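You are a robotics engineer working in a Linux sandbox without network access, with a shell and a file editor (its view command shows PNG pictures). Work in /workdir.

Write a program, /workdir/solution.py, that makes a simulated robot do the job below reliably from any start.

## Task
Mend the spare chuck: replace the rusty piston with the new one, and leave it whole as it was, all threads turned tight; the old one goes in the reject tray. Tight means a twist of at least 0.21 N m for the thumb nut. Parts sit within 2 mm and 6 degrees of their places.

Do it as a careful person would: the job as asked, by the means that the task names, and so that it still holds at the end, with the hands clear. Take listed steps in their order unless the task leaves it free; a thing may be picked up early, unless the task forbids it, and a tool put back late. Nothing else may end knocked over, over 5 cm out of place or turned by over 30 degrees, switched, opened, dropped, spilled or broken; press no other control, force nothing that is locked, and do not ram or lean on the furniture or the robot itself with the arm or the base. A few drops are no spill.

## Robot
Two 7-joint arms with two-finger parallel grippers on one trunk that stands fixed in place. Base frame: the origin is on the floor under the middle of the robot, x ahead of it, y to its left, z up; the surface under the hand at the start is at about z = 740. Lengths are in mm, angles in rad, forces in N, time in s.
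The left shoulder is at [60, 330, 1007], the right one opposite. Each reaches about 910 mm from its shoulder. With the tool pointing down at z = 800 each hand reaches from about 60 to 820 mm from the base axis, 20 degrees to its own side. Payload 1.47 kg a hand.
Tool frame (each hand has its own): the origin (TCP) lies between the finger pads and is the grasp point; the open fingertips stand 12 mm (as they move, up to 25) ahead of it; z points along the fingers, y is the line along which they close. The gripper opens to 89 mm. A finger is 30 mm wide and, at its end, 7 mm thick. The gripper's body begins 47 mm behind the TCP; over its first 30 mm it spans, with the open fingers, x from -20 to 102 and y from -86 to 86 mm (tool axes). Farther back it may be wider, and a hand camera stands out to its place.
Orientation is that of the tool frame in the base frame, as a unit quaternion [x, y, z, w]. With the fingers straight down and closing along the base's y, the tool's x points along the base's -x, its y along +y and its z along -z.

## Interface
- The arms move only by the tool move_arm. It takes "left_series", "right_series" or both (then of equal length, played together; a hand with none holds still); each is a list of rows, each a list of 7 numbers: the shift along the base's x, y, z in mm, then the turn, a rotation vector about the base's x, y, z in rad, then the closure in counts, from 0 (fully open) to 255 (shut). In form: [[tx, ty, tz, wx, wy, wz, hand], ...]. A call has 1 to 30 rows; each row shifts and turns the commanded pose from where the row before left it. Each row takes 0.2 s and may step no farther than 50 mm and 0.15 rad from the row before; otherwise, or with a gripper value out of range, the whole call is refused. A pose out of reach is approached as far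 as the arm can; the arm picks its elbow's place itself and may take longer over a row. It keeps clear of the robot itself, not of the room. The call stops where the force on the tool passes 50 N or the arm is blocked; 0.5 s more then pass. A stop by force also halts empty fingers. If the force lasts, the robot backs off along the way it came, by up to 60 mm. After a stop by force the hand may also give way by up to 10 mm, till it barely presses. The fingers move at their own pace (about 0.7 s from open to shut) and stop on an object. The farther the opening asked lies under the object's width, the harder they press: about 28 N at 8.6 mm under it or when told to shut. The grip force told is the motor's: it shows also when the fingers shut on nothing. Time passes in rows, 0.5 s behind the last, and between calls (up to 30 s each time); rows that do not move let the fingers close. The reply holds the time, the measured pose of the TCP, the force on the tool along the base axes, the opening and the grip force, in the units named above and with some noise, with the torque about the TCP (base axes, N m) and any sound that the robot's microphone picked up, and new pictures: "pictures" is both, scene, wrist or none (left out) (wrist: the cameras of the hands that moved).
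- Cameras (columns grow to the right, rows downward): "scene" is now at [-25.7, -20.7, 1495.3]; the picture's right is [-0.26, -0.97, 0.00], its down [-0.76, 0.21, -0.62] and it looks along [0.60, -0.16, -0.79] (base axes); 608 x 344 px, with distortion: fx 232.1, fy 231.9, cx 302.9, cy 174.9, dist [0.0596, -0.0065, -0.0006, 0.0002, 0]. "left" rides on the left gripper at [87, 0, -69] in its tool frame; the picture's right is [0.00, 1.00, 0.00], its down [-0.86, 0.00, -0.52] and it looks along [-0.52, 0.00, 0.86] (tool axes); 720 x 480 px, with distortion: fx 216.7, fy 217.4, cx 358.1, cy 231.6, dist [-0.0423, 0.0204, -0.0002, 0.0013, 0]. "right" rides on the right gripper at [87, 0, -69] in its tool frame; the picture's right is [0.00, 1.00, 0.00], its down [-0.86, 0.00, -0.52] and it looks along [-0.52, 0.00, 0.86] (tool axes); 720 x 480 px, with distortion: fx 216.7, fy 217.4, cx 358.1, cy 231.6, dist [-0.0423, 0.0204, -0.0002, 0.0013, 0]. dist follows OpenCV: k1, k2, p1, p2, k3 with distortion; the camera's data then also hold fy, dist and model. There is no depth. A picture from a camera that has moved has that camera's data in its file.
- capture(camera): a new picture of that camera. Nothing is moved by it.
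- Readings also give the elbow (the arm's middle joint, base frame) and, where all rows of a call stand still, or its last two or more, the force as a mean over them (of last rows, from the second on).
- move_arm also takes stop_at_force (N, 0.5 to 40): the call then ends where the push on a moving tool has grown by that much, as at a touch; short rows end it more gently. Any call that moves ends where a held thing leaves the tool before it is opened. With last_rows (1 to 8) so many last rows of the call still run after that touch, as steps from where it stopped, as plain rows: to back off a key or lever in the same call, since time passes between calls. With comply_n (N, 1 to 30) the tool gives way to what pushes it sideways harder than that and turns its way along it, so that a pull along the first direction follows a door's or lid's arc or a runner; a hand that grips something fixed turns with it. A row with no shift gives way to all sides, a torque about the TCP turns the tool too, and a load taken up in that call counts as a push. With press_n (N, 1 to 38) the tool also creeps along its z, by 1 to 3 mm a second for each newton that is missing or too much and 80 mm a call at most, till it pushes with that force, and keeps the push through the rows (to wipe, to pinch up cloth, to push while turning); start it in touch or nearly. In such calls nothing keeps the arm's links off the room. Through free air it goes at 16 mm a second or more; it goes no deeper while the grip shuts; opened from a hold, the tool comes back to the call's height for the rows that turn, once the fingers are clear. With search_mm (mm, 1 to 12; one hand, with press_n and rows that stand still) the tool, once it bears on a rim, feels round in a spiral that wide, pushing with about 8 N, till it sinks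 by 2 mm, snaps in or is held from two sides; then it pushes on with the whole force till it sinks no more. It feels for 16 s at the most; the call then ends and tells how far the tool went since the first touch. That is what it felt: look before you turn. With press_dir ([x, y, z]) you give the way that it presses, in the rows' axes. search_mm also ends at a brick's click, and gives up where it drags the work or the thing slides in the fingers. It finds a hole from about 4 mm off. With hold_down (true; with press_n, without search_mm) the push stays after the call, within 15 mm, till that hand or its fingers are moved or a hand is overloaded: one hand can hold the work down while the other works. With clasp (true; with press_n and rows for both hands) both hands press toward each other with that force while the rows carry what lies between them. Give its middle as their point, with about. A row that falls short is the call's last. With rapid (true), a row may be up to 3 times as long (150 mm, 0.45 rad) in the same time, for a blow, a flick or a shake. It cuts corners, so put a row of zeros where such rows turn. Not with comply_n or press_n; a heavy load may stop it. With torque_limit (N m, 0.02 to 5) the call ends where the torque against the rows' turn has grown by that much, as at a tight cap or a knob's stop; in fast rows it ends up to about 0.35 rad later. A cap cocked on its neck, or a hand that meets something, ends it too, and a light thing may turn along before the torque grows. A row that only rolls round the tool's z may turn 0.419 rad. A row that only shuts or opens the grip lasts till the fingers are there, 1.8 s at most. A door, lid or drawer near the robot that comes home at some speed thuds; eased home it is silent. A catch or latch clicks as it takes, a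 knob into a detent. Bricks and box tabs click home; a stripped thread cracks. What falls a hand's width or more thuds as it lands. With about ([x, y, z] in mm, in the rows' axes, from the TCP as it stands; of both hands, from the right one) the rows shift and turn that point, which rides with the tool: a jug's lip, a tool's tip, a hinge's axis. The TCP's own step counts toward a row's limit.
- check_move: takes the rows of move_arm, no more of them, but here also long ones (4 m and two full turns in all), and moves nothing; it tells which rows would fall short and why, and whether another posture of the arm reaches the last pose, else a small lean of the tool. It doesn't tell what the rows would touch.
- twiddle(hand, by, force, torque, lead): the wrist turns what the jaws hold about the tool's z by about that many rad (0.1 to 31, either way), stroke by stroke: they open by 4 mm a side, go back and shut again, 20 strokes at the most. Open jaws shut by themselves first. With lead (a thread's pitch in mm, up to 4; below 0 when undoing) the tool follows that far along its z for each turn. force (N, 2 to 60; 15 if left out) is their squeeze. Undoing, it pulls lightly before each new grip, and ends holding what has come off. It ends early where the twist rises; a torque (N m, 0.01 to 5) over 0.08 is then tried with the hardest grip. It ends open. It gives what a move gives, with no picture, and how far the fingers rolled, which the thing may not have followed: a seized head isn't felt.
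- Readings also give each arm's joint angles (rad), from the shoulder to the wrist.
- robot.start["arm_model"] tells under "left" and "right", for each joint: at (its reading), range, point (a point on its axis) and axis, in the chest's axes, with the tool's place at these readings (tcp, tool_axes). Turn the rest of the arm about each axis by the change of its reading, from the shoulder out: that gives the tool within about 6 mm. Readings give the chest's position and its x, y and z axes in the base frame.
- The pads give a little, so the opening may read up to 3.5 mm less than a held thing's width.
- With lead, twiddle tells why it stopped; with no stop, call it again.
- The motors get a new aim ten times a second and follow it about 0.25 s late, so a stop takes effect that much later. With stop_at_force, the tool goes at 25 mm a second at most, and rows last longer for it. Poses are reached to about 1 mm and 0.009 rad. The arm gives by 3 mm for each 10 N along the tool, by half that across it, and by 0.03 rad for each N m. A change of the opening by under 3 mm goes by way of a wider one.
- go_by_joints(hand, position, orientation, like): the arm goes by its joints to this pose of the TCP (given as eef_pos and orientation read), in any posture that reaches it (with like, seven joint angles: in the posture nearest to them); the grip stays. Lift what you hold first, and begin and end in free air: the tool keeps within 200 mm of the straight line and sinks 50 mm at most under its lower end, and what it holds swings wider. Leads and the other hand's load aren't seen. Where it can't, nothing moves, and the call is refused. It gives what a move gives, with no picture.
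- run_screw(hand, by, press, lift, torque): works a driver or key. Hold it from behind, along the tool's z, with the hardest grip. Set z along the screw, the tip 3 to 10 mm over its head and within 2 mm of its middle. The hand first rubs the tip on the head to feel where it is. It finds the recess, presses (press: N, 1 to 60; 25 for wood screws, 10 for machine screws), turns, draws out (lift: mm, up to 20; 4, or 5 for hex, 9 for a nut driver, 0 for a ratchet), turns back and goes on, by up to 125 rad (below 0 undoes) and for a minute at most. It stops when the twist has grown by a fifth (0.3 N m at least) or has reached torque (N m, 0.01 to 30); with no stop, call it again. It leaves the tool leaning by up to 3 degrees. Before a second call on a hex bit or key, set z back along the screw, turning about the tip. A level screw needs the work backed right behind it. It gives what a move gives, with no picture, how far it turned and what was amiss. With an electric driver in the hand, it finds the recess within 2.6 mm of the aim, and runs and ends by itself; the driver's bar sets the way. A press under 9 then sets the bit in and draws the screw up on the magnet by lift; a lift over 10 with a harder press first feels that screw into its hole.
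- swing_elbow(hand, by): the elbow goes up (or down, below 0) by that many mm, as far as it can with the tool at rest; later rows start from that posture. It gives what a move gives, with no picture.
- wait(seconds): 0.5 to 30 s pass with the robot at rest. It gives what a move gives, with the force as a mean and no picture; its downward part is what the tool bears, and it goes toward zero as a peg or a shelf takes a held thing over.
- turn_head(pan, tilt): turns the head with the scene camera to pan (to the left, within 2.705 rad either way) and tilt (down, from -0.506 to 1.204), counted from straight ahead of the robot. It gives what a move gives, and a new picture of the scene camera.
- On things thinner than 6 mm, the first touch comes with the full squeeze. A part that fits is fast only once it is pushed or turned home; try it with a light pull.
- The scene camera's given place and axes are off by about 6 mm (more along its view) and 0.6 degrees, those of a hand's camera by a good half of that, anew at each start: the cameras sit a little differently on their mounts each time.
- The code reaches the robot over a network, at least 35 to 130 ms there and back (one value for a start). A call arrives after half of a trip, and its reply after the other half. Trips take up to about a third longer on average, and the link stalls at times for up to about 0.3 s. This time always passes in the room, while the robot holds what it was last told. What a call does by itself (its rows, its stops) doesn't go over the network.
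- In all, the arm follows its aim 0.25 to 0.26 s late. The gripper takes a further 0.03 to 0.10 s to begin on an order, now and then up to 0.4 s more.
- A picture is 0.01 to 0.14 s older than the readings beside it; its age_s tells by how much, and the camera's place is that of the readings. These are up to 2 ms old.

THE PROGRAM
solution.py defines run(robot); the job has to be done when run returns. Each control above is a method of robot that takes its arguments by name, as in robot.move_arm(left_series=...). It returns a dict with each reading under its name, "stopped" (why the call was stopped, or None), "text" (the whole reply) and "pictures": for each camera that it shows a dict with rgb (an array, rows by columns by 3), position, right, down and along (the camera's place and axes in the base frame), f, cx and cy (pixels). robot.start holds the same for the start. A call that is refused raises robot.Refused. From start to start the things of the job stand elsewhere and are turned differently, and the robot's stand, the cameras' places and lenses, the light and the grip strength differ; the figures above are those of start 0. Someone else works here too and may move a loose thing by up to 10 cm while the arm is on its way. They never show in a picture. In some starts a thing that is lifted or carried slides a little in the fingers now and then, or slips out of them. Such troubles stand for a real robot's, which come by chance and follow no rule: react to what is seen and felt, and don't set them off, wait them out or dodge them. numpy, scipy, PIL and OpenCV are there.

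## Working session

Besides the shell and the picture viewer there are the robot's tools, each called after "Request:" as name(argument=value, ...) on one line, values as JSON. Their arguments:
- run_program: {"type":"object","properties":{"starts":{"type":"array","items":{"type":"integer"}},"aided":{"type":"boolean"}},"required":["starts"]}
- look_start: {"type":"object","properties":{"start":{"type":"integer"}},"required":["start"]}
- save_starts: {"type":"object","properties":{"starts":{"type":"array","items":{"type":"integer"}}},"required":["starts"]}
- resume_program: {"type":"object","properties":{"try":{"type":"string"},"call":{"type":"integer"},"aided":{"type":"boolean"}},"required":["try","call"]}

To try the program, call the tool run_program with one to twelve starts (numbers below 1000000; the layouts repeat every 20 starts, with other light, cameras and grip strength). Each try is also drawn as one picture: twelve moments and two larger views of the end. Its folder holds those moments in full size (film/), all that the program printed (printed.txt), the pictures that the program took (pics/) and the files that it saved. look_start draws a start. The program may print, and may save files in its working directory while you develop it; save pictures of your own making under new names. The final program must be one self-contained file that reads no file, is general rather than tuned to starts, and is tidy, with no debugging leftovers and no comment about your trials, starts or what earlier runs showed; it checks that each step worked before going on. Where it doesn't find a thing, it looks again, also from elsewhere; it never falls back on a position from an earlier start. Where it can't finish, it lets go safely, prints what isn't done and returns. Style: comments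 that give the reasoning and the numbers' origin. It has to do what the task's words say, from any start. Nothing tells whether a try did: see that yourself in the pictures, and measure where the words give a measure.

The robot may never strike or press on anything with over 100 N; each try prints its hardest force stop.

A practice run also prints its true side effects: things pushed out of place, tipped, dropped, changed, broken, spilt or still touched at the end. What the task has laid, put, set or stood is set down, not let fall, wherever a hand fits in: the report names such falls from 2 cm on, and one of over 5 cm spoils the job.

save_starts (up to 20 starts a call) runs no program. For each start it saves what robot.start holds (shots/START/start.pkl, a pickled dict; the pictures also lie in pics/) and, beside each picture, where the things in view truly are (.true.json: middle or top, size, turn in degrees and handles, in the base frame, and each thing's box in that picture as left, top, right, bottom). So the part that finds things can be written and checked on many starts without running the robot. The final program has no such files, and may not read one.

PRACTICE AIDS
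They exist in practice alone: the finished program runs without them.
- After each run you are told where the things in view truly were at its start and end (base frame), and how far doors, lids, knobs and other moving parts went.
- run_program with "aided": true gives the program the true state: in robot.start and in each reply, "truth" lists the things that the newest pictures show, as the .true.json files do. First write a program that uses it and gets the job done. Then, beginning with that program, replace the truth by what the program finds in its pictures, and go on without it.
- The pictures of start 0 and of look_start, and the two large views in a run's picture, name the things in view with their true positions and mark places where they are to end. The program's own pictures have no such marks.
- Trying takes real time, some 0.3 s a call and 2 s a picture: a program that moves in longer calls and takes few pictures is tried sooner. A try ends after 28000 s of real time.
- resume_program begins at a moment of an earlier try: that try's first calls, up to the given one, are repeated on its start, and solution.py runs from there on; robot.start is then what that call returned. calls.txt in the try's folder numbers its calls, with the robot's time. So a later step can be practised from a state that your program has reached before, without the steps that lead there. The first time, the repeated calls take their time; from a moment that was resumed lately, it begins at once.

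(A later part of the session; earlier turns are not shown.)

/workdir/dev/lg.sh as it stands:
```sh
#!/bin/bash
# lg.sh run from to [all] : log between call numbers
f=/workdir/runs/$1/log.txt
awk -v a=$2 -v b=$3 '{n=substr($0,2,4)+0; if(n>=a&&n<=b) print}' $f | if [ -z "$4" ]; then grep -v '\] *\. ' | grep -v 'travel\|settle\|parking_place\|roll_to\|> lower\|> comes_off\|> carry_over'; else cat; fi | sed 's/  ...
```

```bash
cd /workdir && W=330 dev/lg.sh 012_start4 129 138 all | grep -v 'travel\|parking'; echo; W=330 dev/lg.sh 012_start5 148 182 all | grep -v 'travel\|parking\|settle' | grep -v "\. [lr] [12] "
```

```text
[ 129 245.1] . l 18 [-211.85 -119.71 -15.6 0. 0. 0. ] -> [349.4, -19.0, 819.8] F [-0.4, 0.6, -2.9] M [0.0, 0.01, 0.02] op 54.0 27.6 J7 1.635 
[ 129 245.1] < carry_over = (350.0,-20.0,740.0 tilt 0.0 yaw -89.9) 
[ 129 245.1] > set_down (350.0,-20.0,740.0 tilt 0.0 yaw -89.9)
[ 130 246.1] . l 2 [0. 0. 0. 0. 0. 0.] {'pictures': 'wrist'} -> [349.5, -19.1, 819.9] F [0.02, 0.16, -2.47] M [-0.01, -0.03, 0.02] op 54.0 27.6 J7 1.635 
[ 130 246.1] IN HAND cover ['27:0.60', '28:0.30', '29:0.19', '30:0.16', '31:0.13'] (0.4,1.0,-24.5 tilt 0.5 yaw -0.1) -> (0.4,1.1,-24.2 tilt 0.5 yaw -0.1) | chuck cov err [1.4 0.4 0. ] tilt 0
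[ 130 246.1] > lower (349.1,-19.5,764.2 tilt 179.5 yaw 90.2) 5
[ 131 247.5] . l 21 [ 0. 0. -61.72 0. 0. 0. ] {'stop_at_force': 5} -> [348.5, -20.0, 810.3] F [-0.1, 0.1, -2.9] M [-0.01, -0.01, -0.01] op 54.0 27.6 J7 1.635 stopped in row 4 (left hand): the force on the tool changed by as much as was asked; the commanded pose now lies on the row's line, as far along as th 
[ 131 247.5] < lower = 46.118 
[ 131 247.5] SETBACK something is in the way under the cover
[ 131 247.5] > recover 
[ 131 247.5] > park 
[ 131 247.5] > carry_over [(450.0,270.0,740.0 tilt 0.0 yaw -89.9),(450.0,270.0,740.0 tilt 0.0 yaw 90.1)] 55
[ 132 252.7] . l 22 [100.61 290.49 8.88 0. 0. 0. ] -> [449.3, 272.2, 820.4] F [0.7, 0.0, -2.9] M [0.01, 0.0, 0.02] op 54.0 28.2 J7 0.897 
[ 132 252.7] < carry_over = (450.0,270.0,740.0 tilt 0.0 yaw -89.9) 
[ 132 252.7] > set_down (450.0,270.0,740.0 tilt 0.0 yaw -89.9)
[ 133 253.6] . l 2 [0. 0. 0. 0. 0. 0.] {'pictures': 'wrist'} -> [449.3, 272.0, 820.5] F [-0.08, -0.21, -2.19] M [-0.01, -0.01, -0.01] op 54.0 28.0 J7 0.897 
[ 133 253.6] IN HAND cover ['32:0.47', '33:0.34', '34:0.27', '35:0.22', '36:0.16'] (0.4,1.1,-24.2 tilt 0.5 yaw -0.1) -> (0.4,0.8,-24.2 tilt 0.5 yaw -0.1) | chuck cov err [ 0.9 -0.5 0.6] tilt 1
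[ 133 253.6] > lower (449.4,270.5,764.2 tilt 179.5 yaw 90.2) 5
[ 134 257.9] . l 21 [ 0. 0. -62.3 0. 0. 0. ] {'stop_at_force': 5} -> [449.6, 271.5, 765.1] F [0.0, 0.9, -1.1] M [-0.08, 0.02, 0.0] op 54.0 27.2 J7 0.845 stopped in row 18 (left hand): the force on the tool changed by as much as was asked; the commanded pose now lies on the row's line, as far along as t 
[ 134 257.9] < lower = 0.901 
[ 134 257.9] > let_go (450.0,270.0,740.0 tilt 0.0 yaw -89.9)
[ 135 258.8] . l 1 [0. 0. 0. 0. 0. 0.] -> [449.8, 271.3, 765.2] F [-0.05, 0.12, -0.31] M [-0.03, -0.05, 0.01] op 68.5 0.1 J7 0.85 
[ 136 260.6] . l 6 [ 0. 0. 86.8 0. 0. 0. ] -> [449.4, 272.0, 851.9] F [-0.7, 0.7, 0.0] M [-0.03, -0.02, 0.0] op 68.5 0.1 J7 0.923 
[ 137 261.6] . l 1 [0. 0. 0. 0. 0. 0.] -> [449.3, 271.8, 851.9] F [0.05, 0.05, 0.12] M [0.01, 0.02, -0.03] op 88.6 0.0 J7 0.923 
[ 138 262.5] . l 2 [0. 0. 0. 0. 0. 0.] {'pictures': 'wrist'} -> [449.3, 271.8, 851.9] F [-0.19, 0.22, 0.53] M [0.03, -0.01, -0.02] op 88.6 0.0 J7 0.923 
[ 138 262.5] FIT37 COVER 1 [pic23] 1 score 0.66 (450.5,271.5,740.0 tilt 0.0 yaw -90.2) moved [-1.5 0.46 0. ] | chuck cov err [1.5 0.5 0.3] tilt 0
[ 138 262.5] > take_off cover
[ 138 262.5] > pick_up cover [(450.0,270.0,740.0 tilt 0.0 yaw -90.2),(450.0,270.0,740.0 tilt 0.0 yaw 89.8)]
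[ 138 262.5] < choose_grip [left,right] cover [(450.0,270.0,740.0 tilt 0.0 yaw -90.2),(450.0,270.0,740.0 tilt 0.0 yaw 89.8)] = [left,(450.5,271.5,740.0 tilt 0.0 yaw -90.2),(-0.0,0.0,24.2 tilt 180.0 yaw 180.0)] 

[ 148 274.1] . r 12 [-110.48 -70.74 -14.2 0. 0. 0. ] -> [499.3, -69.5, 831.1] F [0.4, -0.4, -1.0] M [0.0, -0.04, -0.02] op 32.9 27.5 J7 1.525 
[ 148 274.1] < carry_over = (500.0,-70.0,740.0 tilt 0.0 yaw 89.8) 
[ 148 274.1] > set_down (500.0,-70.0,740.0 tilt 0.0 yaw 89.8)
[ 149 275.0] IN HAND spring pack ['35:0.77', '36:0.34', '37:0.14', '38:0.15', '39:0.14'] (-0.5,0.0,-35.7 tilt 0.2 yaw 0.2) -> (-0.5,0.2,-35.3 tilt 0.2 yaw 0.2) | disc spri err [0.2 1. 0.5] tilt 0
[ 149 275.0] > lower (500.2,-69.4,775.3 tilt 179.8 yaw -90.4) 5
[ 150 278.1] . r 21 [ 0. 0. -61.49 0. 0. 0. ] {'stop_at_force': 5} -> [501.1, -70.5, 785.6] F [-0.4, -0.1, 0.3] M [0.01, -0.01, 0.03] op 36.6 0.1 J7 1.477 stopped in row 12 (right hand): the force on the tool changed by as much as was asked; the commanded pose now lies on the row's line, as far along as 
[ 150 278.1] < lower = 10.287 
[ 150 278.1] SETBACK something is in the way under the spring pack
[ 150 278.1] > recover 
[ 150 278.1] > park 
[ 150 278.1] > carry_over [(520.0,140.0,740.0 tilt 0.0 yaw 89.8)..36] 55
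[ 151 282.3] . r 17 [ 18.97 211.09 44.71 -0. 0. 0.17] -> [518.7, 141.5, 829.7] F [-0.1, -0.2, 0.4] M [0.03, -0.04, -0.02] op 20.8 0.1 J7 1.792 
[ 151 282.3] SETBACK the spring pack slipped out of the fingers
[ 151 282.3] > recover 
[ 153 284.8] > search spring pack
[ 154 289.4] . r 20 [ -70.19 -129.18 127.9 -0.01 0. 4.57] -> [448.9, 13.3, 982.6] F [0.6, -0.2, 0.1] M [0.01, 0.02, 0.01] op 88.4 0.0 J7 -2.498 
[ 156 292.8] . r 9 [-39.95 196.34 -2.5 0. -0. 0.27] -> [407.1, 209.4, 978.2] F [0.0, -0.4, 0.0] M [0.0, 0.01, 0.01] op 88.4 0.0 J7 -2.515 
[ 158 295.4] . r 5 [ 41.61 -68.28 1.6 0. -0. -0.11] -> [450.9, 140.0, 978.2] F [-0.9, 0.4, -0.4] M [0.0, 0.01, -0.02] op 88.4 0.1 J7 -2.546 
[ 159 296.3] < sightings spring pack [pic26,pic27,pic28] = [(497.5,-67.5,740.0 tilt 0.0 yaw 0.0),(947.5,430.0,740.0 tilt 0.0 yaw 0.0)] 
[ 160 298.6] . r 7 [ 68.31 1.12 -118.3 0. 0. -0.34] -> [518.8, 140.0, 861.9] F [0.0, 0.6, -0.6] M [-0.01, 0.02, -0.03] op 88.4 0.1 J7 -2.34 
[ 162 302.2] . r 10 [-0.19 0.92 -2.6 -0. 0. -2.2 ] -> [517.5, 142.2, 857.7] F [0.1, 0.2, 0.0] M [0.0, -0.02, 0.01] op 88.4 0.0 J7 -0.269 
[ 164 305.8] . r 10 [ 1.11 -1.18 1.9 -0. 0. -2.2 ] -> [518.3, 141.0, 860.6] F [0.2, 0.4, 0.1] M [0.0, 0.01, 0.0] op 88.4 0.1 J7 1.815 
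[ 165 306.8] < sightings spring pack [pic29,pic30,pic31] = [(502.5,-82.5,740.0 tilt 0.0 yaw 0.0),(947.5,420.0,740.0 tilt 0.0 yaw 0.0),(947.5,457.5,740.0 tilt 0.0 yaw 0.0),..5] 
[ 165 306.8] FIT40 SPRING 1 [pic29,pic30,pic31] 9 score 0.00 (518.7,141.0,740.0 tilt 0.0 yaw 0.0) moved [0. 0. 0.] | thumb nut err [ 7.7 71. 2. ] tilt 0
[ 165 306.8] FIT41 SPRING 1 [pic29,pic30,pic31] 1 score 0.00 (518.7,141.0,740.0 tilt 0.0 yaw 0.0) moved [0. 0. 0.] | thumb nut err [ 7.7 71. 2. ] tilt 0
[ 165 306.8] < recognise spring pack [pic29,pic30,pic31] (518.7,141.0,740.0 tilt 0.0 yaw 0.0) = False 
[ 166 310.2] . r 9 [ -20.9 -208.5 -0.6 -0. -0. -0.26] -> [498.0, -69.6, 858.2] F [-0.1, -0.5, 0.0] M [-0.01, -0.02, -0.04] op 88.4 0.1 J7 1.628 
[ 168 313.8] . r 10 [-0.4 2.3 1.9 -0. -0. 2.19] -> [497.3, -65.5, 861.7] F [-0.2, 1.0, -0.6] M [-0.03, 0.0, 0.0] op 88.4 0.0 J7 -0.309 
[ 170 317.4] . r 10 [ 0.2 -1.9 -1.5 -0. 0. 2.21] -> [498.5, -67.8, 860.7] F [-0.6, 0.6, 0.4] M [0.02, -0.02, -0.01] op 88.4 0.1 J7 -2.354 
[ 171 318.3] < sightings spring pack [pic32,pic33,pic34] = [(500.0,-70.0,740.0 tilt 0.0 yaw 0.0)] 
[ 171 318.3] FIT42 SPRING 1 [pic32,pic33,pic34] 9 score 0.60 (500.4,-71.1,738.8 tilt 2.5 yaw -0.0) moved [ 0.36 -1.11 -1.21] | disc spri err [-0.5 0.4 -1.2] tilt 0
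[ 171 318.3] FIT43 SPRING 1 [pic32,pic33,pic34] 1 score 0.61 (500.7,-70.7,740.0 tilt 0.0 yaw -0.0) moved [0.32 0.4 0. ] | disc spri err [-0.3 0.3 0. ] tilt 0
[ 171 318.3] < recognise spring pack [pic32,pic33,pic34] (497.5,-67.5,740.0 tilt 0.0 yaw 0.0) = True 
[ 171 318.3] > take_off spring pack
[ 171 318.3] > pick_up spring pack [(490.0,-130.0,740.0 tilt 0.0 yaw -0.0)..36]
[ 171 318.3] < choose_grip [right,left] spring pack [(490.0,-130.0,740.0 tilt 0.0 yaw -0.0)..36] = [right,(500.7,-70.7,740.0 tilt 0.0 yaw -20.0),(-0.0,0.0,28.7 tilt 180.0 yaw 180.0)] 
[ 172 320.8] . r 4 [ 2.19 -2.91 -8.7 0. 0. 0.05] -> [499.5, -71.1, 851.4] F [-0.2, -0.3, 0.2] M [0.01, 0.0, 0.0] op 88.4 0.0 J7 -2.419 
[ 173 321.8] FIT44 SPRING 1 [pic35] 1 score 0.58 (499.5,-70.6,740.0 tilt 0.0 yaw -20.0) moved [-1.17 -0.27 0. ] | disc spri err [-1.5 0.4 -0. ] tilt 0
[ 176 327.7] . r 17 [ 0. 0. -82.71 0. 0. 0. ] {'stop_at_force': 5} -> [501.4, -69.1, 768.3] F [-0.1, 0.4, -0.6] M [0.02, 0.01, -0.01] op 46.5 0.1 J7 -2.522 
[ 179 330.6] FIT45 SPRING 1 [pic36] 1 score 0.60 (500.8,-70.2,740.0 tilt 0.0 yaw -20.0) moved [1.13 0.82 0. ] | disc spri err [-0.2 0.8 -0. ] tilt 0
[ 180 334.8] . r 18 [ 0. 0. 70. 0. 0. 0.] {'stop_at_force': 20} -> [499.4, -70.7, 838.8] F [-0.5, 0.6, -1.0] M [-0.01, 0.02, 0.0] op 32.3 27.7 J7 -2.438 
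[ 180 334.8] > park 
[ 180 334.8] > carry_over [(490.0,-130.0,740.0 tilt 0.0 yaw -20.0)..36] 55
[ 181 337.0] . r 8 [-10.54 -59.22 -15.5 0. 0. -0.17] -> [490.1, -130.4, 822.9] F [0.0, -0.05, -0.28] M [0.0, 0.01, 0.01] op 32.3 27.7 J7 -2.363 
[ 181 337.0] < carry_over = (490.0,-130.0,740.0 tilt 0.0 yaw -30.0) 
[ 181 337.0] > set_down (490.0,-130.0,740.0 tilt 0.0 yaw -30.0)
[ 182 338.0] IN HAND spring pack ['46:0.65', '47:0.63', '48:0.18', '49:0.12', '50:0.18'] (1.1,0.5,-28.3 tilt 0.1 yaw 0.1) -> (1.1,-0.2,-28.7 tilt 0.1 yaw 0.1) | disc spri err [-0. -0. -0.7] tilt 0
[ 182 338.0] > lower (489.2,-129.3,768.7 tilt 179.9 yaw 149.9) 5
```

```bash
cd /workdir && W=300 dev/lg.sh 012_start1 208 256 all | grep -v 'travel\|parking\|settle' | grep -v "\. [lr] [2] "; grep -A1 '> let_go.*760.0' runs/012_start?/log.txt | head -0; for s in 0 1 2 3 4 5; do grep -v '\] *\. ' runs/012_start$s/log.txt | grep -A1 '> let_go.*,7[6-9].\.0' | grep FIT | sed 's/  */ /g' | cut -c1-170; done
```

```text
[ 208 373.2] FIT60 PISTON 1 [pic42] 1 score 0.79 (695.8,162.1,740.0 tilt 0.0 yaw -70.0) moved [0.13 0.46 0. ] | new pisto err [-0.2 0.1 -0.7] tilt 0
[ 209 376.0] . l 11 [ 0. 0. 43. 0. 0. 0.] {'stop_at_force': 20} -> [696.1, 162.7, 832.3] F [0.5, 0.6, 0.4] M [-0.02, 0.01, -0.02] op 1.4 0.1 J7 1.71 
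[ 209 376.0] > line_up [(560.3,50.2,760.0 tilt 0.0 yaw 90.0)..36]
[ 209 376.0] > carry_over [(560.3,50.2,760.0 tilt 0.0 yaw 90.0)..36] 49
[ 210 376.8] . l 13 [-136.1 -112.96 5.4 0. -0. -0.18] -> [696.2, 162.8, 832.1] F [-0.3, 0.0, 1.0] M [-0.01, 0.0, -0.01] op 1.4 0.1 J7 1.71 stopped in row 1 (left hand): the held thing left the tool; the commanded pose is now the measured one 
[ 210 376.8] SETBACK the new piston slipped out of the fingers
[ 210 376.8] > recover 
[ 212 379.1] . l 1 [0. 0. 0. 0. 0. 0.] -> [694.9, 163.6, 852.0] F [0.03, -0.1, -0.2] M [0.0, -0.03, 0.01] op 88.3 0.1 J7 1.717 
[ 212 379.1] > search new piston
[ 213 383.9] . l 20 [-68.66 129.66 128. 0. 0. -4.43] -> [628.0, 294.5, 979.3] F [0.1, 0.1, -0.5] M [0.0, 0.0, 0.0] op 88.3 0.0 J7 -2.676 
[ 215 387.6] . l 10 [ -1.96 -261.04 0.9 0. 0. -0.42] -> [622.9, 32.4, 981.2] F [-0.2, -0.3, -0.5] M [-0.03, 0.0, 0.01] op 88.3 0.0 J7 -2.637 
[ 217 390.6] . l 7 [ 3.24 130.56 -1.3 -0.01 -0. 0.2 ] -> [628.6, 164.0, 980.9] F [0.6, -0.4, 0.8] M [0.04, 0.01, 0.03] op 88.3 0.1 J7 -2.66 
[ 218 391.6] < sightings new piston [pic43,pic44,pic45] = [(690.0,165.0,740.0 tilt 0.0 yaw 0.0),(915.0,405.0,740.0 tilt 0.0 yaw 0.0),(947.5,-485.0,740.0 tilt 0.0 yaw 0.0),..8] 
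[ 219 393.9] . l 7 [ 61.5 1.3 -120.8 0. 0. 0.28] -> [690.6, 164.5, 859.5] F [0.8, 0.5, -0.1] M [-0.02, -0.05, 0.01] op 88.3 0.0 J7 -2.463 
[ 221 397.5] . l 10 [-0.5 0.7 -0.1 -0.01 0. 2.2 ] -> [690.0, 163.1, 859.2] F [-0.3, -0.2, 0.5] M [0.01, 0.02, 0.02] op 88.3 0.0 J7 -0.393 
[ 223 401.0] . l 10 [-0.1 1.8 0.7 -0.01 0.01 2.2 ] -> [689.4, 165.7, 859.6] F [-1.0, -0.5, -0.3] M [0.03, 0.0, 0.01] op 88.3 0.0 J7 1.719 
[ 224 402.0] < sightings new piston [pic46,pic47,pic48] = [(690.0,162.5,740.0 tilt 0.0 yaw 0.0),(875.0,360.0,740.0 tilt 0.0 yaw 0.0),(765.0,-92.5,740.0 tilt 0.0 yaw 0.0),..8] 
[ 224 402.0] FIT61 PISTON 1 [pic46,pic47,pic48] 17 score 0.72 (689.4,160.9,739.3 tilt 0.2 yaw 0.0) moved [-0.61 -1.63 -0.67] | new pisto err [ 0.4 -0.1 -1.4] tilt 0
[ 224 402.0] FIT62 PISTON 1 [pic46,pic47,pic48] 1 score 0.69 (689.4,161.0,740.0 tilt 0.0 yaw 0.0) moved [-0.01 0.09 -0. ] | new pisto err [ 0.4 -0. -0.8] tilt 0
[ 224 402.0] < recognise new piston [pic46,pic47,pic48] (690.0,165.0,740.0 tilt 0.0 yaw 0.0) = True cpu 1.8
[ 224 402.0] > put_on new piston
[ 224 402.0] > pick_up new piston [(560.3,50.2,760.0 tilt 0.0 yaw 90.0)..36]
[ 224 402.0] < choose_grip [left,right] new piston [(560.3,50.2,760.0 tilt 0.0 yaw 90.0)..36] = [left,(689.4,161.0,740.0 tilt 0.0 yaw -70.0),(-0.0,0.0,48.4 tilt 180.0 yaw 180.0)] 
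[ 225 405.3] . l 4 [-0.01 -4.73 -7.7 0.01 -0. -0.02] -> [689.5, 160.8, 851.6] F [-0.1, 0.3, 0.3] M [0.0, 0.02, -0.03] op 88.3 0.0 J7 1.71 
[ 226 406.3] FIT63 PISTON 1 [pic49] 1 score 0.74 (689.3,160.9,740.0 tilt 0.0 yaw -70.0) moved [ 0.07 -0.11 -0. ] | new pisto err [ 0.3 -0.1 -0.8] tilt 0
[ 227 407.7] . l 1 [0. 0. 0. 0. 0. 0.] -> [689.4, 160.8, 851.6] F [0.07, -0.01, -0.12] M [0.0, -0.04, -0.03] op 28.4 0.1 J7 1.71 
[ 228 408.5] . l 1 [-0.09 0.06 0. -0. 0. -0. ] -> [689.4, 160.8, 851.6] F [0.0, 0.5, 0.0] M [0.02, 0.0, 0.01] op 28.4 0.0 J7 1.71 
[ 229 411.7] . l 13 [ 0. 0. -63.22 0. 0. 0. ] {'stop_at_force': 5} -> [689.9, 160.1, 787.0] F [0.5, -0.2, 0.3] M [0.0, -0.03, 0.0] op 27.9 0.1 J7 1.693 
[ 230 412.6] . l 1 [-0.41 0.53 0.96 -0. 0. 0. ] -> [689.9, 161.1, 788.5] F [0.2, -0.3, 0.0] M [-0.02, -0.02, -0.05] op 27.9 0.0 J7 1.698 
[ 231 413.4] . l 1 [-0.41 -0.17 -0.09 -0. -0. -0. ] -> [689.4, 160.9, 788.0] F [-0.1, 0.2, 0.2] M [0.04, 0.03, -0.01] op 27.9 0.1 J7 1.686 
[ 232 414.5] . l 1 [0. 0. 0. 0. 0. 0.] -> [689.5, 160.8, 788.1] F [-0.02, 0.21, -0.24] M [-0.04, -0.01, 0.01] op 2.1 0.0 J7 1.686 
[ 232 414.5] SETBACK the fingers did not close on the new piston
[ 232 414.5] > recover 
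[ 233 416.1] . l 5 [ 0. 0. 63.9 0. 0. 0. ] -> [689.6, 162.1, 853.6] F [-0.2, 0.3, 0.5] M [0.01, -0.04, 0.01] op 2.1 0.0 J7 1.714 
[ 234 417.4] . l 1 [0. 0. 0. 0. 0. 0.] -> [689.5, 162.1, 853.4] F [-0.07, -0.16, -0.05] M [0.01, 0.06, 0.01] op 88.1 0.1 J7 1.714 
[ 234 417.4] > search new piston
[ 235 422.1] . l 20 [-70.19 128.76 126.6 0.02 0.01 -4.44] -> [617.0, 287.8, 979.1] F [-0.3, 0.4, -0.8] M [0.0, -0.02, 0.03] op 88.1 0.0 J7 -2.658 
[ 237 425.8] . l 10 [ 2.21 -256.74 0.7 0. -0. -0.42] -> [619.6, 31.2, 979.9] F [-1.1, 0.6, -0.2] M [-0.02, -0.01, -0.01] op 88.1 0.1 J7 -2.651 
[ 239 428.8] . l 7 [ -0.29 129.36 0.1 0. 0. 0.2 ] -> [620.3, 162.7, 980.2] F [-0.1, 0.5, 0.6] M [0.03, 0.0, 0.01] op 88.1 0.1 J7 -2.665 
[ 240 429.8] < sightings new piston [pic50,pic51,pic52] = [(695.0,95.0,740.0 tilt 0.0 yaw 0.0),(915.0,405.0,740.0 tilt 0.0 yaw 0.0),(947.5,-485.0,740.0 tilt 0.0 yaw 0.0),..8] 
[ 241 432.2] . l 7 [ 73.43 -67.39 -120. -0. 0.01 0.19] -> [693.4, 95.5, 858.7] F [-0.6, 0.2, -0.2] M [-0.01, 0.0, -0.03] op 88.1 0.1 J7 -2.44 
[ 243 435.8] . l 10 [ 0.33 -0.09 1.4 0.01 -0. 2.2 ] -> [694.5, 95.3, 861.6] F [0.1, -0.3, 0.8] M [0.01, 0.02, 0.0] op 88.1 0.0 J7 -0.335 
[ 245 439.5] . l 10 [-0.87 0.21 -1.6 0.01 0. 2.2 ] -> [693.0, 95.5, 860.0] F [-0.3, 0.3, 0.4] M [0.03, 0.01, -0.02] op 88.1 0.1 J7 1.805 
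[ 246 440.5] < sightings new piston [pic53,pic54,pic55] = [(695.0,92.5,740.0 tilt 0.0 yaw 0.0),(947.5,-147.5,740.0 tilt 0.0 yaw 0.0),(897.5,45.0,740.0 tilt 0.0 yaw 0.0),..8] 
[ 246 440.5] FIT64 PISTON 1 [pic53,pic54,pic55] 17 score 0.71 (695.9,92.2,739.4 tilt 0.8 yaw -0.0) moved [ 0.88 -0.31 -0.62] | new pisto err [ 0.7 -0.1 -1.4] tilt 0
[ 246 440.5] FIT65 PISTON 1 [pic53,pic54,pic55] 1 score 0.69 (695.8,92.1,740.0 tilt 0.0 yaw -0.0) moved [-0.12 -0.1 -0. ] | new pisto err [ 0.8 0.1 -0.8] tilt 0
[ 246 440.5] < recognise new piston [pic53,pic54,pic55] (695.0,95.0,740.0 tilt 0.0 yaw 0.0) = True cpu 2.0
[ 246 440.5] > put_on new piston
[ 246 440.5] > pick_up new piston [(560.3,50.2,760.0 tilt 0.0 yaw 90.0)..36]
[ 246 440.5] < choose_grip [left,right] new piston [(560.3,50.2,760.0 tilt 0.0 yaw 90.0)..36] = [left,(695.8,92.1,740.0 tilt 0.0 yaw -70.0),(-0.0,0.0,48.4 tilt 180.0 yaw 180.0)] 
[ 247 444.1] . l 4 [ 2.86 -3.41 -7.7 -0. -0. 0.08] -> [696.6, 91.6, 852.3] F [-0.5, 0.1, -0.5] M [0.02, 0.01, -0.01] op 88.1 0.1 J7 1.878 
[ 248 445.1] FIT66 PISTON 1 [pic56] 1 score 0.75 (695.6,92.4,740.0 tilt 0.0 yaw -70.0) moved [-0.39 -0.06 -0. ] | new pisto err [ 0.6 0.4 -0.8] tilt 0
[ 249 446.3] . l 1 [0. 0. 0. 0. 0. 0.] -> [696.5, 91.6, 852.5] F [0.18, 0.01, 0.05] M [-0.05, 0.02, 0.01] op 28.3 0.0 J7 1.878 
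[ 250 447.1] . l 1 [-0.93 0.84 0. 0.01 0. 0. ] -> [695.9, 93.0, 852.2] F [0.4, -0.3, -0.5] M [0.01, 0.0, -0.01] op 28.3 0.1 J7 1.885 
[ 251 450.2] . l 13 [ 0. 0. -63.83 0. 0. 0. ] {'stop_at_force': 5} -> [695.4, 92.5, 787.6] F [0.3, 0.5, 0.2] M [0.01, -0.02, -0.02] op 28.3 0.1 J7 1.864 
[ 252 451.2] . l 1 [0. 0. 0. 0. 0. 0.] -> [695.4, 92.4, 787.8] F [-0.32, 0.24, 0.17] M [-0.03, 0.01, 0.0] op 13.5 28.1 J7 1.864 
[ 253 452.2] FIT67 PISTON 1 [pic57] 1 score 0.75 (695.8,92.1,740.0 tilt 0.0 yaw -70.0) moved [0.36 0.11 0. ] | new pisto err [-0.2 0.1 -0.7] tilt 0
[ 254 455.0] . l 11 [ 0. 0. 43. 0. 0. 0.] {'stop_at_force': 20} -> [695.3, 92.7, 832.0] F [0.1, -0.7, -1.3] M [-0.01, 0.01, 0.0] op 13.5 28.0 J7 1.873 
[ 254 455.0] > line_up [(560.3,50.2,760.0 tilt 0.0 yaw 90.0)..36]
[ 254 455.0] > carry_over [(560.3,50.2,760.0 tilt 0.0 yaw 90.0)..36] 49
[ 255 458.0] . l 12 [-135.39 -42.2 4.8 -0. -0. -0.18] -> [561.1, 50.5, 836.3] F [-0.1, -0.8, -1.3] M [0.01, -0.01, -0.02] op 13.5 27.7 J7 1.663 
[ 255 458.0] < carry_over = (560.3,50.2,760.0 tilt 0.0 yaw -80.0) 
[ 256 458.9] IN HAND new piston ['68:0.45', '69:0.34', '70:0.27', '71:0.34', '72:0.29'] (0.5,0.4,-47.8 tilt 0.2 yaw 0.0) -> (0.5,0.3,-47.4 tilt 0.2 yaw 0.0) | new pisto err [ 0.1 -0.2 0.1] tilt 0
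[ 256 458.9] FIT73 BODY 1 [pic58] 1 score 0.62 (560.3,50.0,740.0 tilt 0.0 yaw 89.9) moved [-0.14 -0.02 0. ] 
[ 198 354.1] FIT58 PISTON 1 [pic35] 1 score 0.52 (610.3,2.6,760.0 tilt 0.0 yaw 89.9) moved [ 2.05 -0.25 0. ] | new pisto err [ 0.3 2.6 -0.8] tilt 0
[ 263 468.9] FIT74 PISTON 1 [pic59] 1 score 0.58 (560.6,49.9,760.0 tilt 0.0 yaw -80.1) moved [ 0.19 0.26 -0. ] | new pisto err [ 0.6 0.9 -0.8] tilt 0
[ 290 506.9] FIT83 SPRING 1 [pic63] 1 score 0.75 (560.4,50.8,772.0 tilt 0.0 yaw -80.1) moved [-0.47 0.34 0. ] | disc spri err [ 0.4 0.8 -0. ] tilt 0
[ 317 562.1] FIT92 COVER 1 [pic67] 1 score 0.69 (560.5,51.0,780.0 tilt 0.0 yaw -89.3) moved [-0.88 0.38 0. ] | chuck cov err [ 0.5 -0. 0.3] tilt 0
[ 203 363.4] FIT58 PISTON 1 [pic35] 1 score 0.60 (559.4,100.1,760.0 tilt 0.0 yaw -80.0) moved [-0.15 0.31 -0. ] | new pisto err [-0.6 0.1 -0.8] tilt 0
[ 229 401.3] FIT67 SPRING 1 [pic39] 1 score 0.79 (559.8,99.3,772.0 tilt 0.0 yaw -80.0) moved [0.8 0.44 0. ] | new pisto err [-0.2 -0.7 -1. ] tilt 0
[ 251 436.2] FIT76 COVER 1 [pic43] 1 score 0.66 (559.8,99.5,780.0 tilt 0.0 yaw -89.9) moved [ 0.42 0.17 -0. ] | chuck cov err [-1.2 -0.5 0.3] tilt 0
[ 198 350.0] FIT58 PISTON 1 [pic35] 1 score 0.59 (610.0,98.9,760.0 tilt 0.0 yaw -80.1) moved [ 0.39 -0.06 -0. ] | new pisto err [ 0. -1.1 -0.8] tilt 0
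[ 223 387.5] FIT67 SPRING 1 [pic39] 1 score 0.72 (609.6,99.9,772.0 tilt 0.0 yaw -80.1) moved [-0.62 -0.29 0. ] | new pisto err [-0.4 -0.1 -1. ] tilt 0
[ 244 421.5] FIT76 COVER 1 [pic43] 1 score 0.68 (610.3,100.0,780.0 tilt 0.0 yaw -89.7) moved [-0.66 0.16 0. ] | chuck cov err [ 0.3 -1. 0.3] tilt 0
[ 235 413.7] FIT74 PISTON 1 [pic47] 1 score 0.62 (561.2,100.3,760.0 tilt 0.0 yaw -80.0) moved [ 0.19 0.37 -0. ] | new pisto err [ 1.2 0.3 -0.7] tilt 0
[ 255 447.0] FIT83 SPRING 1 [pic51] 1 score 0.78 (561.0,100.0,772.0 tilt 0.0 yaw -80.0) moved [0.29 0.14 0. ] | disc spri err [ 1. -0. 0.] tilt 0
[ 277 482.3] FIT92 COVER 1 [pic55] 1 score 0.61 (560.8,100.2,780.0 tilt 0.0 yaw -89.8) moved [ 0.13 0.06 -0. ] | chuck cov err [0.8 0.2 0.3] tilt 0
[ 240 441.2] FIT74 PISTON 1 [pic54] 1 score 0.55 (611.3,0.3,760.0 tilt 0.0 yaw 19.8) moved [ 0.9 -0.82 -0. ] | new pisto err [ 1.3 0.3 -0.7] tilt 0
[ 262 476.0] FIT83 SPRING 1 [pic58] 1 score 0.68 (611.0,-0.5,772.0 tilt 0.0 yaw 19.9) moved [ 0.1 -0.25 0. ] | disc spri err [ 1. -0.5 -0. ] tilt 0
[ 310 555.7] FIT96 COVER 1 [pic70] 1 score 0.57 (610.5,-1.1,780.0 tilt 0.0 yaw -90.3) moved [ 0.5 -0.04 0. ] | chuck cov err [ 0.5 -1.1 0.3] tilt 0
```

```bash
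cd /workdir && W=230 dev/lg.sh 012_start4 74 109 all | grep -v 'travel\|parking\|settle\|roll_to' | sed 's/stopped in row \([0-9]*\).*/STOP \1/' ; W=200 dev/lg.sh 012_start5 340 433
```

```text
[ 74 143.0] . l 1 [0. 0. 0. 0. 0. 0.] -> [560.1, 160.1, 818.5] F [-1.74, -0.37, 0.38] M [-0.05, 0.02, -0.03] op 29.2 28.4 J7 1.529 
[ 75 143.9] . l 2 [0. 0. 0. 0. 0. 0.] {'pictures': 'wrist'} -> [560.1, 160.1, 818.5] F [-3.02, -0.83, 0.42] M [0.06, 0.02, -0.07] op 29.2 28.2 J7 1.529 
[ 75 143.9] FIT18 NUT 1 [pic16] 1 score 0.75 (560.6,159.9,790.0 tilt 0.0 yaw -70.0) moved [ 0.17 -0.38 0. ] | thumb nut err [ 0.6 -0.1 0.5] tilt 0
[ 75 143.9] > unscrew thumb nut
[ 76 144.9] . l 1 [0. 0. 0. 0. 0. 0.] -> [561.3, 160.2, 819.2] F [-0.83, -0.28, 0.05] M [-0.02, 0.0, -0.01] op 40.5 0.0 J7 1.525 
[ 77 147.9] . l 12 [ 0. 0. 0. 0. 0. -4.42] -> [560.8, 159.7, 818.9] F [-0.3, 0.0, -0.5] M [0.01, 0.01, 0.01] op 40.5 0.0 J7 -2.63 
[ 78 148.9] . l 1 [0. 0. 0. 0. 0. 0.] -> [560.9, 160.5, 819.2] F [-0.39, 0.47, 0.52] M [0.07, 0.01, 0.01] op 29.6 27.9 J7 -2.623 
[ 79 152.2] . l 14 [0. 0. 1.1 0. 0. 5.52] -> [560.8, 159.9, 820.2] F [-2.7, -0.5, -2.1] M [0.08, -0.07, -0.06] op 29.6 27.7 J7 2.597 
[ 80 153.2] . l 1 [0. 0. 0. 0. 0. 0.] -> [561.9, 160.9, 821.0] F [-0.51, -0.39, -0.34] M [0.02, -0.01, 0.0] op 39.6 0.1 J7 2.597 
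[ 81 156.6] . l 14 [ 0. 0. 0. 0. 0. -5.5] -> [560.8, 159.7, 820.4] F [0.2, -0.6, 0.1] M [0.01, -0.02, 0.04] op 39.6 0.0 J7 -2.616 
[ 82 157.7] . l 1 [0. 0. 0. 0. 0. 0.] -> [560.8, 160.5, 820.7] F [-0.59, 0.65, -0.11] M [0.01, 0.0, -0.03] op 29.8 28.4 J7 -2.615 
[ 83 161.2] . l 14 [0. 0. 1.1 0. 0. 5.52] -> [560.8, 159.9, 821.6] F [0.4, -1.4, -2.9] M [0.01, -0.03, -0.03] op 29.8 27.6 J7 2.616 
[ 84 162.1] . l 1 [0. 0. 0. 0. 0. 0.] -> [561.3, 160.7, 822.5] F [0.07, -0.2, -1.02] M [0.02, 0.02, 0.0] op 39.9 0.1 J7 2.615 
[ 85 165.6] . l 14 [ 0. 0. 0. 0. 0. -5.52] -> [561.1, 160.4, 822.5] F [0.9, 0.2, 0.5] M [-0.02, 0.01, 0.0] op 39.9 0.1 J7 -2.615 
[ 86 166.6] . l 1 [0. 0. 0. 0. 0. 0.] -> [561.0, 160.5, 822.1] F [-0.83, 0.71, 0.06] M [0.02, 0.0, -0.04] op 29.7 27.8 J7 -2.615 
[ 87 169.9] . l 14 [0. 0. 1.1 0. 0. 5.52] -> [561.2, 159.7, 823.0] F [0.2, -1.3, 0.6] M [-0.03, 0.04, 0.01] op 29.7 27.8 J7 2.615 
[ 88 170.9] . l 1 [0. 0. 0. 0. 0. 0.] -> [561.1, 160.9, 823.1] F [-0.11, -0.63, -0.35] M [-0.02, -0.02, 0.01] op 39.8 0.0 J7 2.613 
[ 89 174.3] . l 14 [ 0. 0. 0. 0. 0. -5.51] -> [560.6, 160.6, 822.9] F [0.8, 0.1, -0.3] M [0.0, -0.02, 0.0] op 39.8 0.0 J7 -2.616 
[ 90 175.2] . l 1 [0. 0. 0. 0. 0. 0.] -> [561.1, 160.8, 823.1] F [0.48, -0.33, 0.07] M [-0.03, -0.01, -0.03] op 29.7 27.9 J7 -2.616 
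[ 91 178.6] . l 14 [0. 0. 1.1 0. 0. 5.52] -> [561.4, 159.8, 824.0] F [-0.7, 1.0, -2.8] M [-0.01, 0.0, 0.02] op 29.7 27.5 J7 2.618 
[ 92 179.5] . l 1 [0. 0. 0. 0. 0. 0.] -> [560.9, 159.5, 824.9] F [-0.08, -0.3, -0.82] M [-0.01, -0.01, -0.03] op 40.2 0.1 J7 2.618 
[ 93 182.9] . l 14 [ 0. 0. 0. 0. 0. -5.52] -> [560.8, 160.5, 824.1] F [-0.7, 0.3, -0.3] M [-0.01, 0.03, 0.02] op 40.2 0.1 J7 -2.635 
[ 94 183.8] . l 1 [0. 0. 0. 0. 0. 0.] -> [560.8, 160.6, 824.3] F [-0.11, 0.06, 0.11] M [-0.01, 0.0, 0.02] op 29.4 27.8 J7 -2.627 
[ 95 187.2] . l 14 [0. 0. 1.1 0. 0. 5.53] -> [560.9, 159.8, 825.3] F [1.5, -1.6, -4.9] M [0.0, -0.05, 0.01] op 29.4 28.0 J7 2.627 
[ 96 188.6] . l 1 [0. 0. 0. 0. 0. 0.] -> [560.9, 159.8, 825.4] F [0.02, -0.02, -0.18] M [0.0, 0.01, -0.02] op 39.5 0.2 J7 2.627 
[ 97 191.9] . l 14 [ 0. 0. 0. 0. 0. -5.53] -> [561.2, 160.6, 826.6] F [0.3, 0.7, 0.1] M [0.05, -0.03, -0.01] op 39.5 0.0 J7 -2.63 
[ 98 192.9] . l 1 [0. 0. 0. 0. 0. 0.] -> [561.2, 160.5, 826.7] F [0.35, 0.2, -0.05] M [0.0, 0.0, -0.03] op 29.2 27.7 J7 -2.621 
[ 99 196.3] . l 14 [0. 0. 1.1 0. 0. 5.52] -> [561.0, 159.8, 827.6] F [0.6, -1.8, 0.4] M [0.01, -0.01, 0.04] op 29.2 28.2 J7 2.62 
[ 99 196.3] > comes_off 
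[ 100 197.8] . l 6 [0. 0. 5. 0. 0. 0.] {'stop_at_force': 5} -> [561.0, 159.8, 827.6] F [0.8, -1.5, -0.2] M [-0.01, 0.01, -0.01] op 29.2 27.8 J7 2.618 STOP 5
[ 101 198.6] . l 1 [0. 0. 0. 0. 0. 0.] -> [561.0, 159.8, 827.6] F [-0.04, -2.03, -0.43] M [0.0, -0.01, 0.0] op 29.2 27.8 J7 2.616 
[ 101 198.6] < comes_off = False 
[ 102 199.6] . l 1 [0. 0. 0. 0. 0. 0.] -> [561.1, 161.0, 827.6] F [-0.24, -0.78, 0.23] M [-0.01, 0.0, -0.01] op 40.3 0.0 J7 2.615 
[ 103 202.9] . l 14 [ 0. 0. 0. 0. 0. -5.52] -> [561.6, 160.1, 827.1] F [0.2, -0.4, -0.4] M [-0.02, 0.02, 0.02] op 40.3 0.1 J7 -2.621 
[ 104 203.9] . l 1 [0. 0. 0. 0. 0. 0.] -> [560.9, 160.7, 827.1] F [-0.64, 0.17, 0.27] M [0.03, 0.02, -0.01] op 29.8 28.0 J7 -2.621 
[ 105 207.2] . l 14 [0. 0. 1.1 0. 0. 5.52] -> [560.9, 159.8, 829.2] F [-0.1, 0.1, -1.1] M [0.02, -0.04, -0.04] op 29.8 28.8 J7 2.628 
[ 105 207.2] > comes_off 
[ 106 209.0] . l 6 [0. 0. 5. 0. 0. 0.] {'stop_at_force': 5} -> [560.7, 160.3, 834.2] F [-0.4, 0.3, -0.1] M [-0.02, -0.02, 0.02] op 29.8 28.1 J7 2.627 
[ 106 209.0] < comes_off = True 
[ 107 209.8] . l 1 [0. 0. 1. 0. 0. 0.] {'stop_at_force': 20} -> [560.9, 160.6, 834.8] F [0.0, -0.3, -0.1] M [0.01, 0.0, 0.03] op 29.8 28.0 J7 2.627 
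[ 107 209.8] > park 
[ 107 209.8] > carry_over [(390.0,110.0,740.0 tilt 0.0 yaw -70.0)..36] 55
[ 108 213.8] . l 17 [-171.27 -50.26 -11.3 0.01 0.01 -1.48] -> [390.2, 110.7, 824.2] F [-0.2, 0.1, 0.2] M [0.0, 0.01, -0.04] op 29.8 27.7 J7 1.304 
[ 108 213.8] < carry_over = (390.0,110.0,740.0 tilt 0.0 yaw -90.0) 
[ 108 213.8] > set_down (390.0,110.0,740.0 tilt 0.0 yaw -90.0)
[ 109 214.8] . l 2 [0. 0. 0. 0. 0. 0.] {'pictures': 'wrist'} -> [390.2, 110.6, 824.3] F [0.26, 0.14, -0.74] M [0.03, 0.01, 0.03] op 29.8 28.2 J7 1.304 
[ 109 214.8] IN HAND thumb nut ['19:0.04', '20:0.74', '21:0.76', '22:0.09', '23:0.03'] (0.4,0.5,-28.5 tilt 0.3 yaw 0.1) -> (0.4,0.9,-32.1 tilt 0.3 yaw 0.1) | thumb nut err [ 1. -1.7 -1.3] tilt 1
[ 109 214.8] > lower (389.2,110.3,772.1 tilt 179.7 yaw 90.0) 5
[ 341 599.1] FIT111 NUT 1 [pic76] 1 score 0.68 (489.9,-48.5,740.0 tilt 0.0 yaw -100.1) moved [ 0.16 -0.15 -0. ] | thumb nut err [-0.1 -0.5 0.5] tilt 0
[ 351 610.8] FIT112 NUT 1 [pic77] 1 score 0.58 (490.1,-49.3,740.0 tilt 0.0 yaw -100.1) moved [ 0.69 0.4 -0. ] | thumb nut err [ 0.1 -1.3 -0.5] tilt 0
[ 352 614.0] SETBACK the thumb nut slipped out of the fingers
[ 352 614.0] > recover 
[ 354 616.5] > search thumb nut
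[ 360 628.7] < sightings thumb nut [pic78,pic79,pic80] = [(465.0,-52.5,740.0 tilt 0.0 yaw 0.0),(947.5,487.5,740.0 tilt 0.0 yaw 0.0),(947.5,367.5,740.0 tilt 0.0 yaw 0.0),..8] 
[ 366 639.2] < sightings thumb nut [pic81,pic82,pic83] = [(462.5,-52.5,740.0 tilt 0.0 yaw 0.0),(255.0,205.0,740.0 tilt 0.0 yaw 0.0),(250.0,-267.5,740.0 tilt 0.0 yaw 0.0),..8] 
[ 366 639.2] FIT113 NUT 1 [pic81,pic82,pic83] 18 score 0.57 (473.9,-49.2,755.3 tilt 90.6 yaw 7.1) moved [11.43 3.35 15.27] | thumb nut err [ 0.7 -0.5 0.2] tilt 90
[ 366 639.2] < recognise thumb nut [pic81,pic82,pic83] (465.0,-52.5,740.0 tilt 0.0 yaw 0.0) = True 
[ 366 639.2] > put_on thumb nut
[ 366 639.2] > pick_up thumb nut [(610.4,-60.8,790.0 tilt 0.0 yaw 89.9)..36]
[ 394 639.2] < choose_grip [left,right] thumb nut [(610.4,-60.8,790.0 tilt 0.0 yaw 89.9)..36] = [left,(473.9,-49.2,755.3 tilt 90.6 yaw 7.1),(-13.1,0.0,28.5 tilt 151.4 yaw 180.0)] cpu 2.1
[ 396 649.1] FIT114 NUT 1 [pic84] 1 score 0.56 (473.1,-48.6,754.3 tilt 90.6 yaw 7.1) moved [ 0.91 -0.74 0.64] | thumb nut err [-0.1 0.1 -0.8] tilt 90
[ 402 657.8] FIT115 NUT 1 [pic85] 1 score 0.44 (472.9,-49.1,754.4 tilt 90.6 yaw 7.1) moved [-0.01 0.45 0.36] | thumb nut err [-0.4 -0.4 -0.7] tilt 90
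[ 403 660.0] SETBACK the thumb nut slipped out of the fingers
[ 403 660.0] > recover 
[ 405 662.8] > search thumb nut
[ 411 675.3] < sightings thumb nut [pic86,pic87,pic88] = [(472.5,-55.0,740.0 tilt 0.0 yaw 0.0),(240.0,102.5,740.0 tilt 0.0 yaw 0.0),(237.5,-80.0,740.0 tilt 0.0 yaw 0.0),..8] 
[ 417 685.8] < sightings thumb nut [pic89,pic90,pic91] = [(472.5,-52.5,740.0 tilt 0.0 yaw 0.0),(255.0,185.0,740.0 tilt 0.0 yaw 0.0),(250.0,-270.0,740.0 tilt 0.0 yaw 0.0),..8] 
[ 417 685.8] FIT116 NUT 1 [pic89,pic90,pic91] 18 score 0.61 (480.0,-48.6,746.4 tilt 52.7 yaw -135.0) moved [7.45 3.86 6.38] | thumb nut err [ 0.2 -0.1 0.2] tilt 50
[ 417 685.8] < recognise thumb nut [pic89,pic90,pic91] (472.5,-55.0,740.0 tilt 0.0 yaw 0.0) = True 
[ 417 685.8] > put_on thumb nut
[ 417 685.8] > pick_up thumb nut [(610.4,-60.8,790.0 tilt 0.0 yaw 89.9)..36]
[ 418 685.8] < choose_grip [left,right] thumb nut [(610.4,-60.8,790.0 tilt 0.0 yaw 89.9)..36] = [left,(480.0,-48.6,746.4 tilt 52.7 yaw -151.2),(-4.0,0.0,32.9 tilt 180.0 yaw 180.0)] 
[ 420 693.4] FIT117 NUT 1 [pic92] 1 score 0.67 (479.9,-48.8,744.8 tilt 52.7 yaw -151.2) moved [ 1.3 0.07 -0.84] | thumb nut err [ 0.1 -0.3 -1.4] tilt 50
[ 430 705.4] FIT118 NUT 1 [pic93] 1 score 0.49 (479.5,-49.5,745.2 tilt 52.7 yaw -151.2) moved [0.12 0.47 0.81] | thumb nut err [-0.3 -0. -1. ] tilt 51
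[ 431 708.8] > line_up [(610.4,-60.8,790.0 tilt 0.0 yaw -80.1),(610.4,-60.8,790.0 tilt 0.0 yaw -70.1),(610.4,-60.8,790.0 tilt 0.0 yaw -60.1),..5]
[ 432 712.4] < carry_over = (610.4,-60.8,790.0 tilt 0.0 yaw -80.1) 
[ 433 713.3] IN HAND thumb nut ['119:0.51', '120:0.19', '121:0.03', '122:0.17', '123:0.26'] (4.1,0.5,-32.1 tilt 0.2 yaw 0.1) -> (4.1,0.5,-32.1 tilt 0.2 yaw 0.1) | thumb nut err [ 0.5 -1.4 -0.2] tilt 2
[ 433 713.3] FIT124 BODY 4 [pic94] 1 score 0.59 (610.8,-1.0,740.0 tilt 0.0 yaw 89.8) moved [-0.19 -0.28 0. ] 
```

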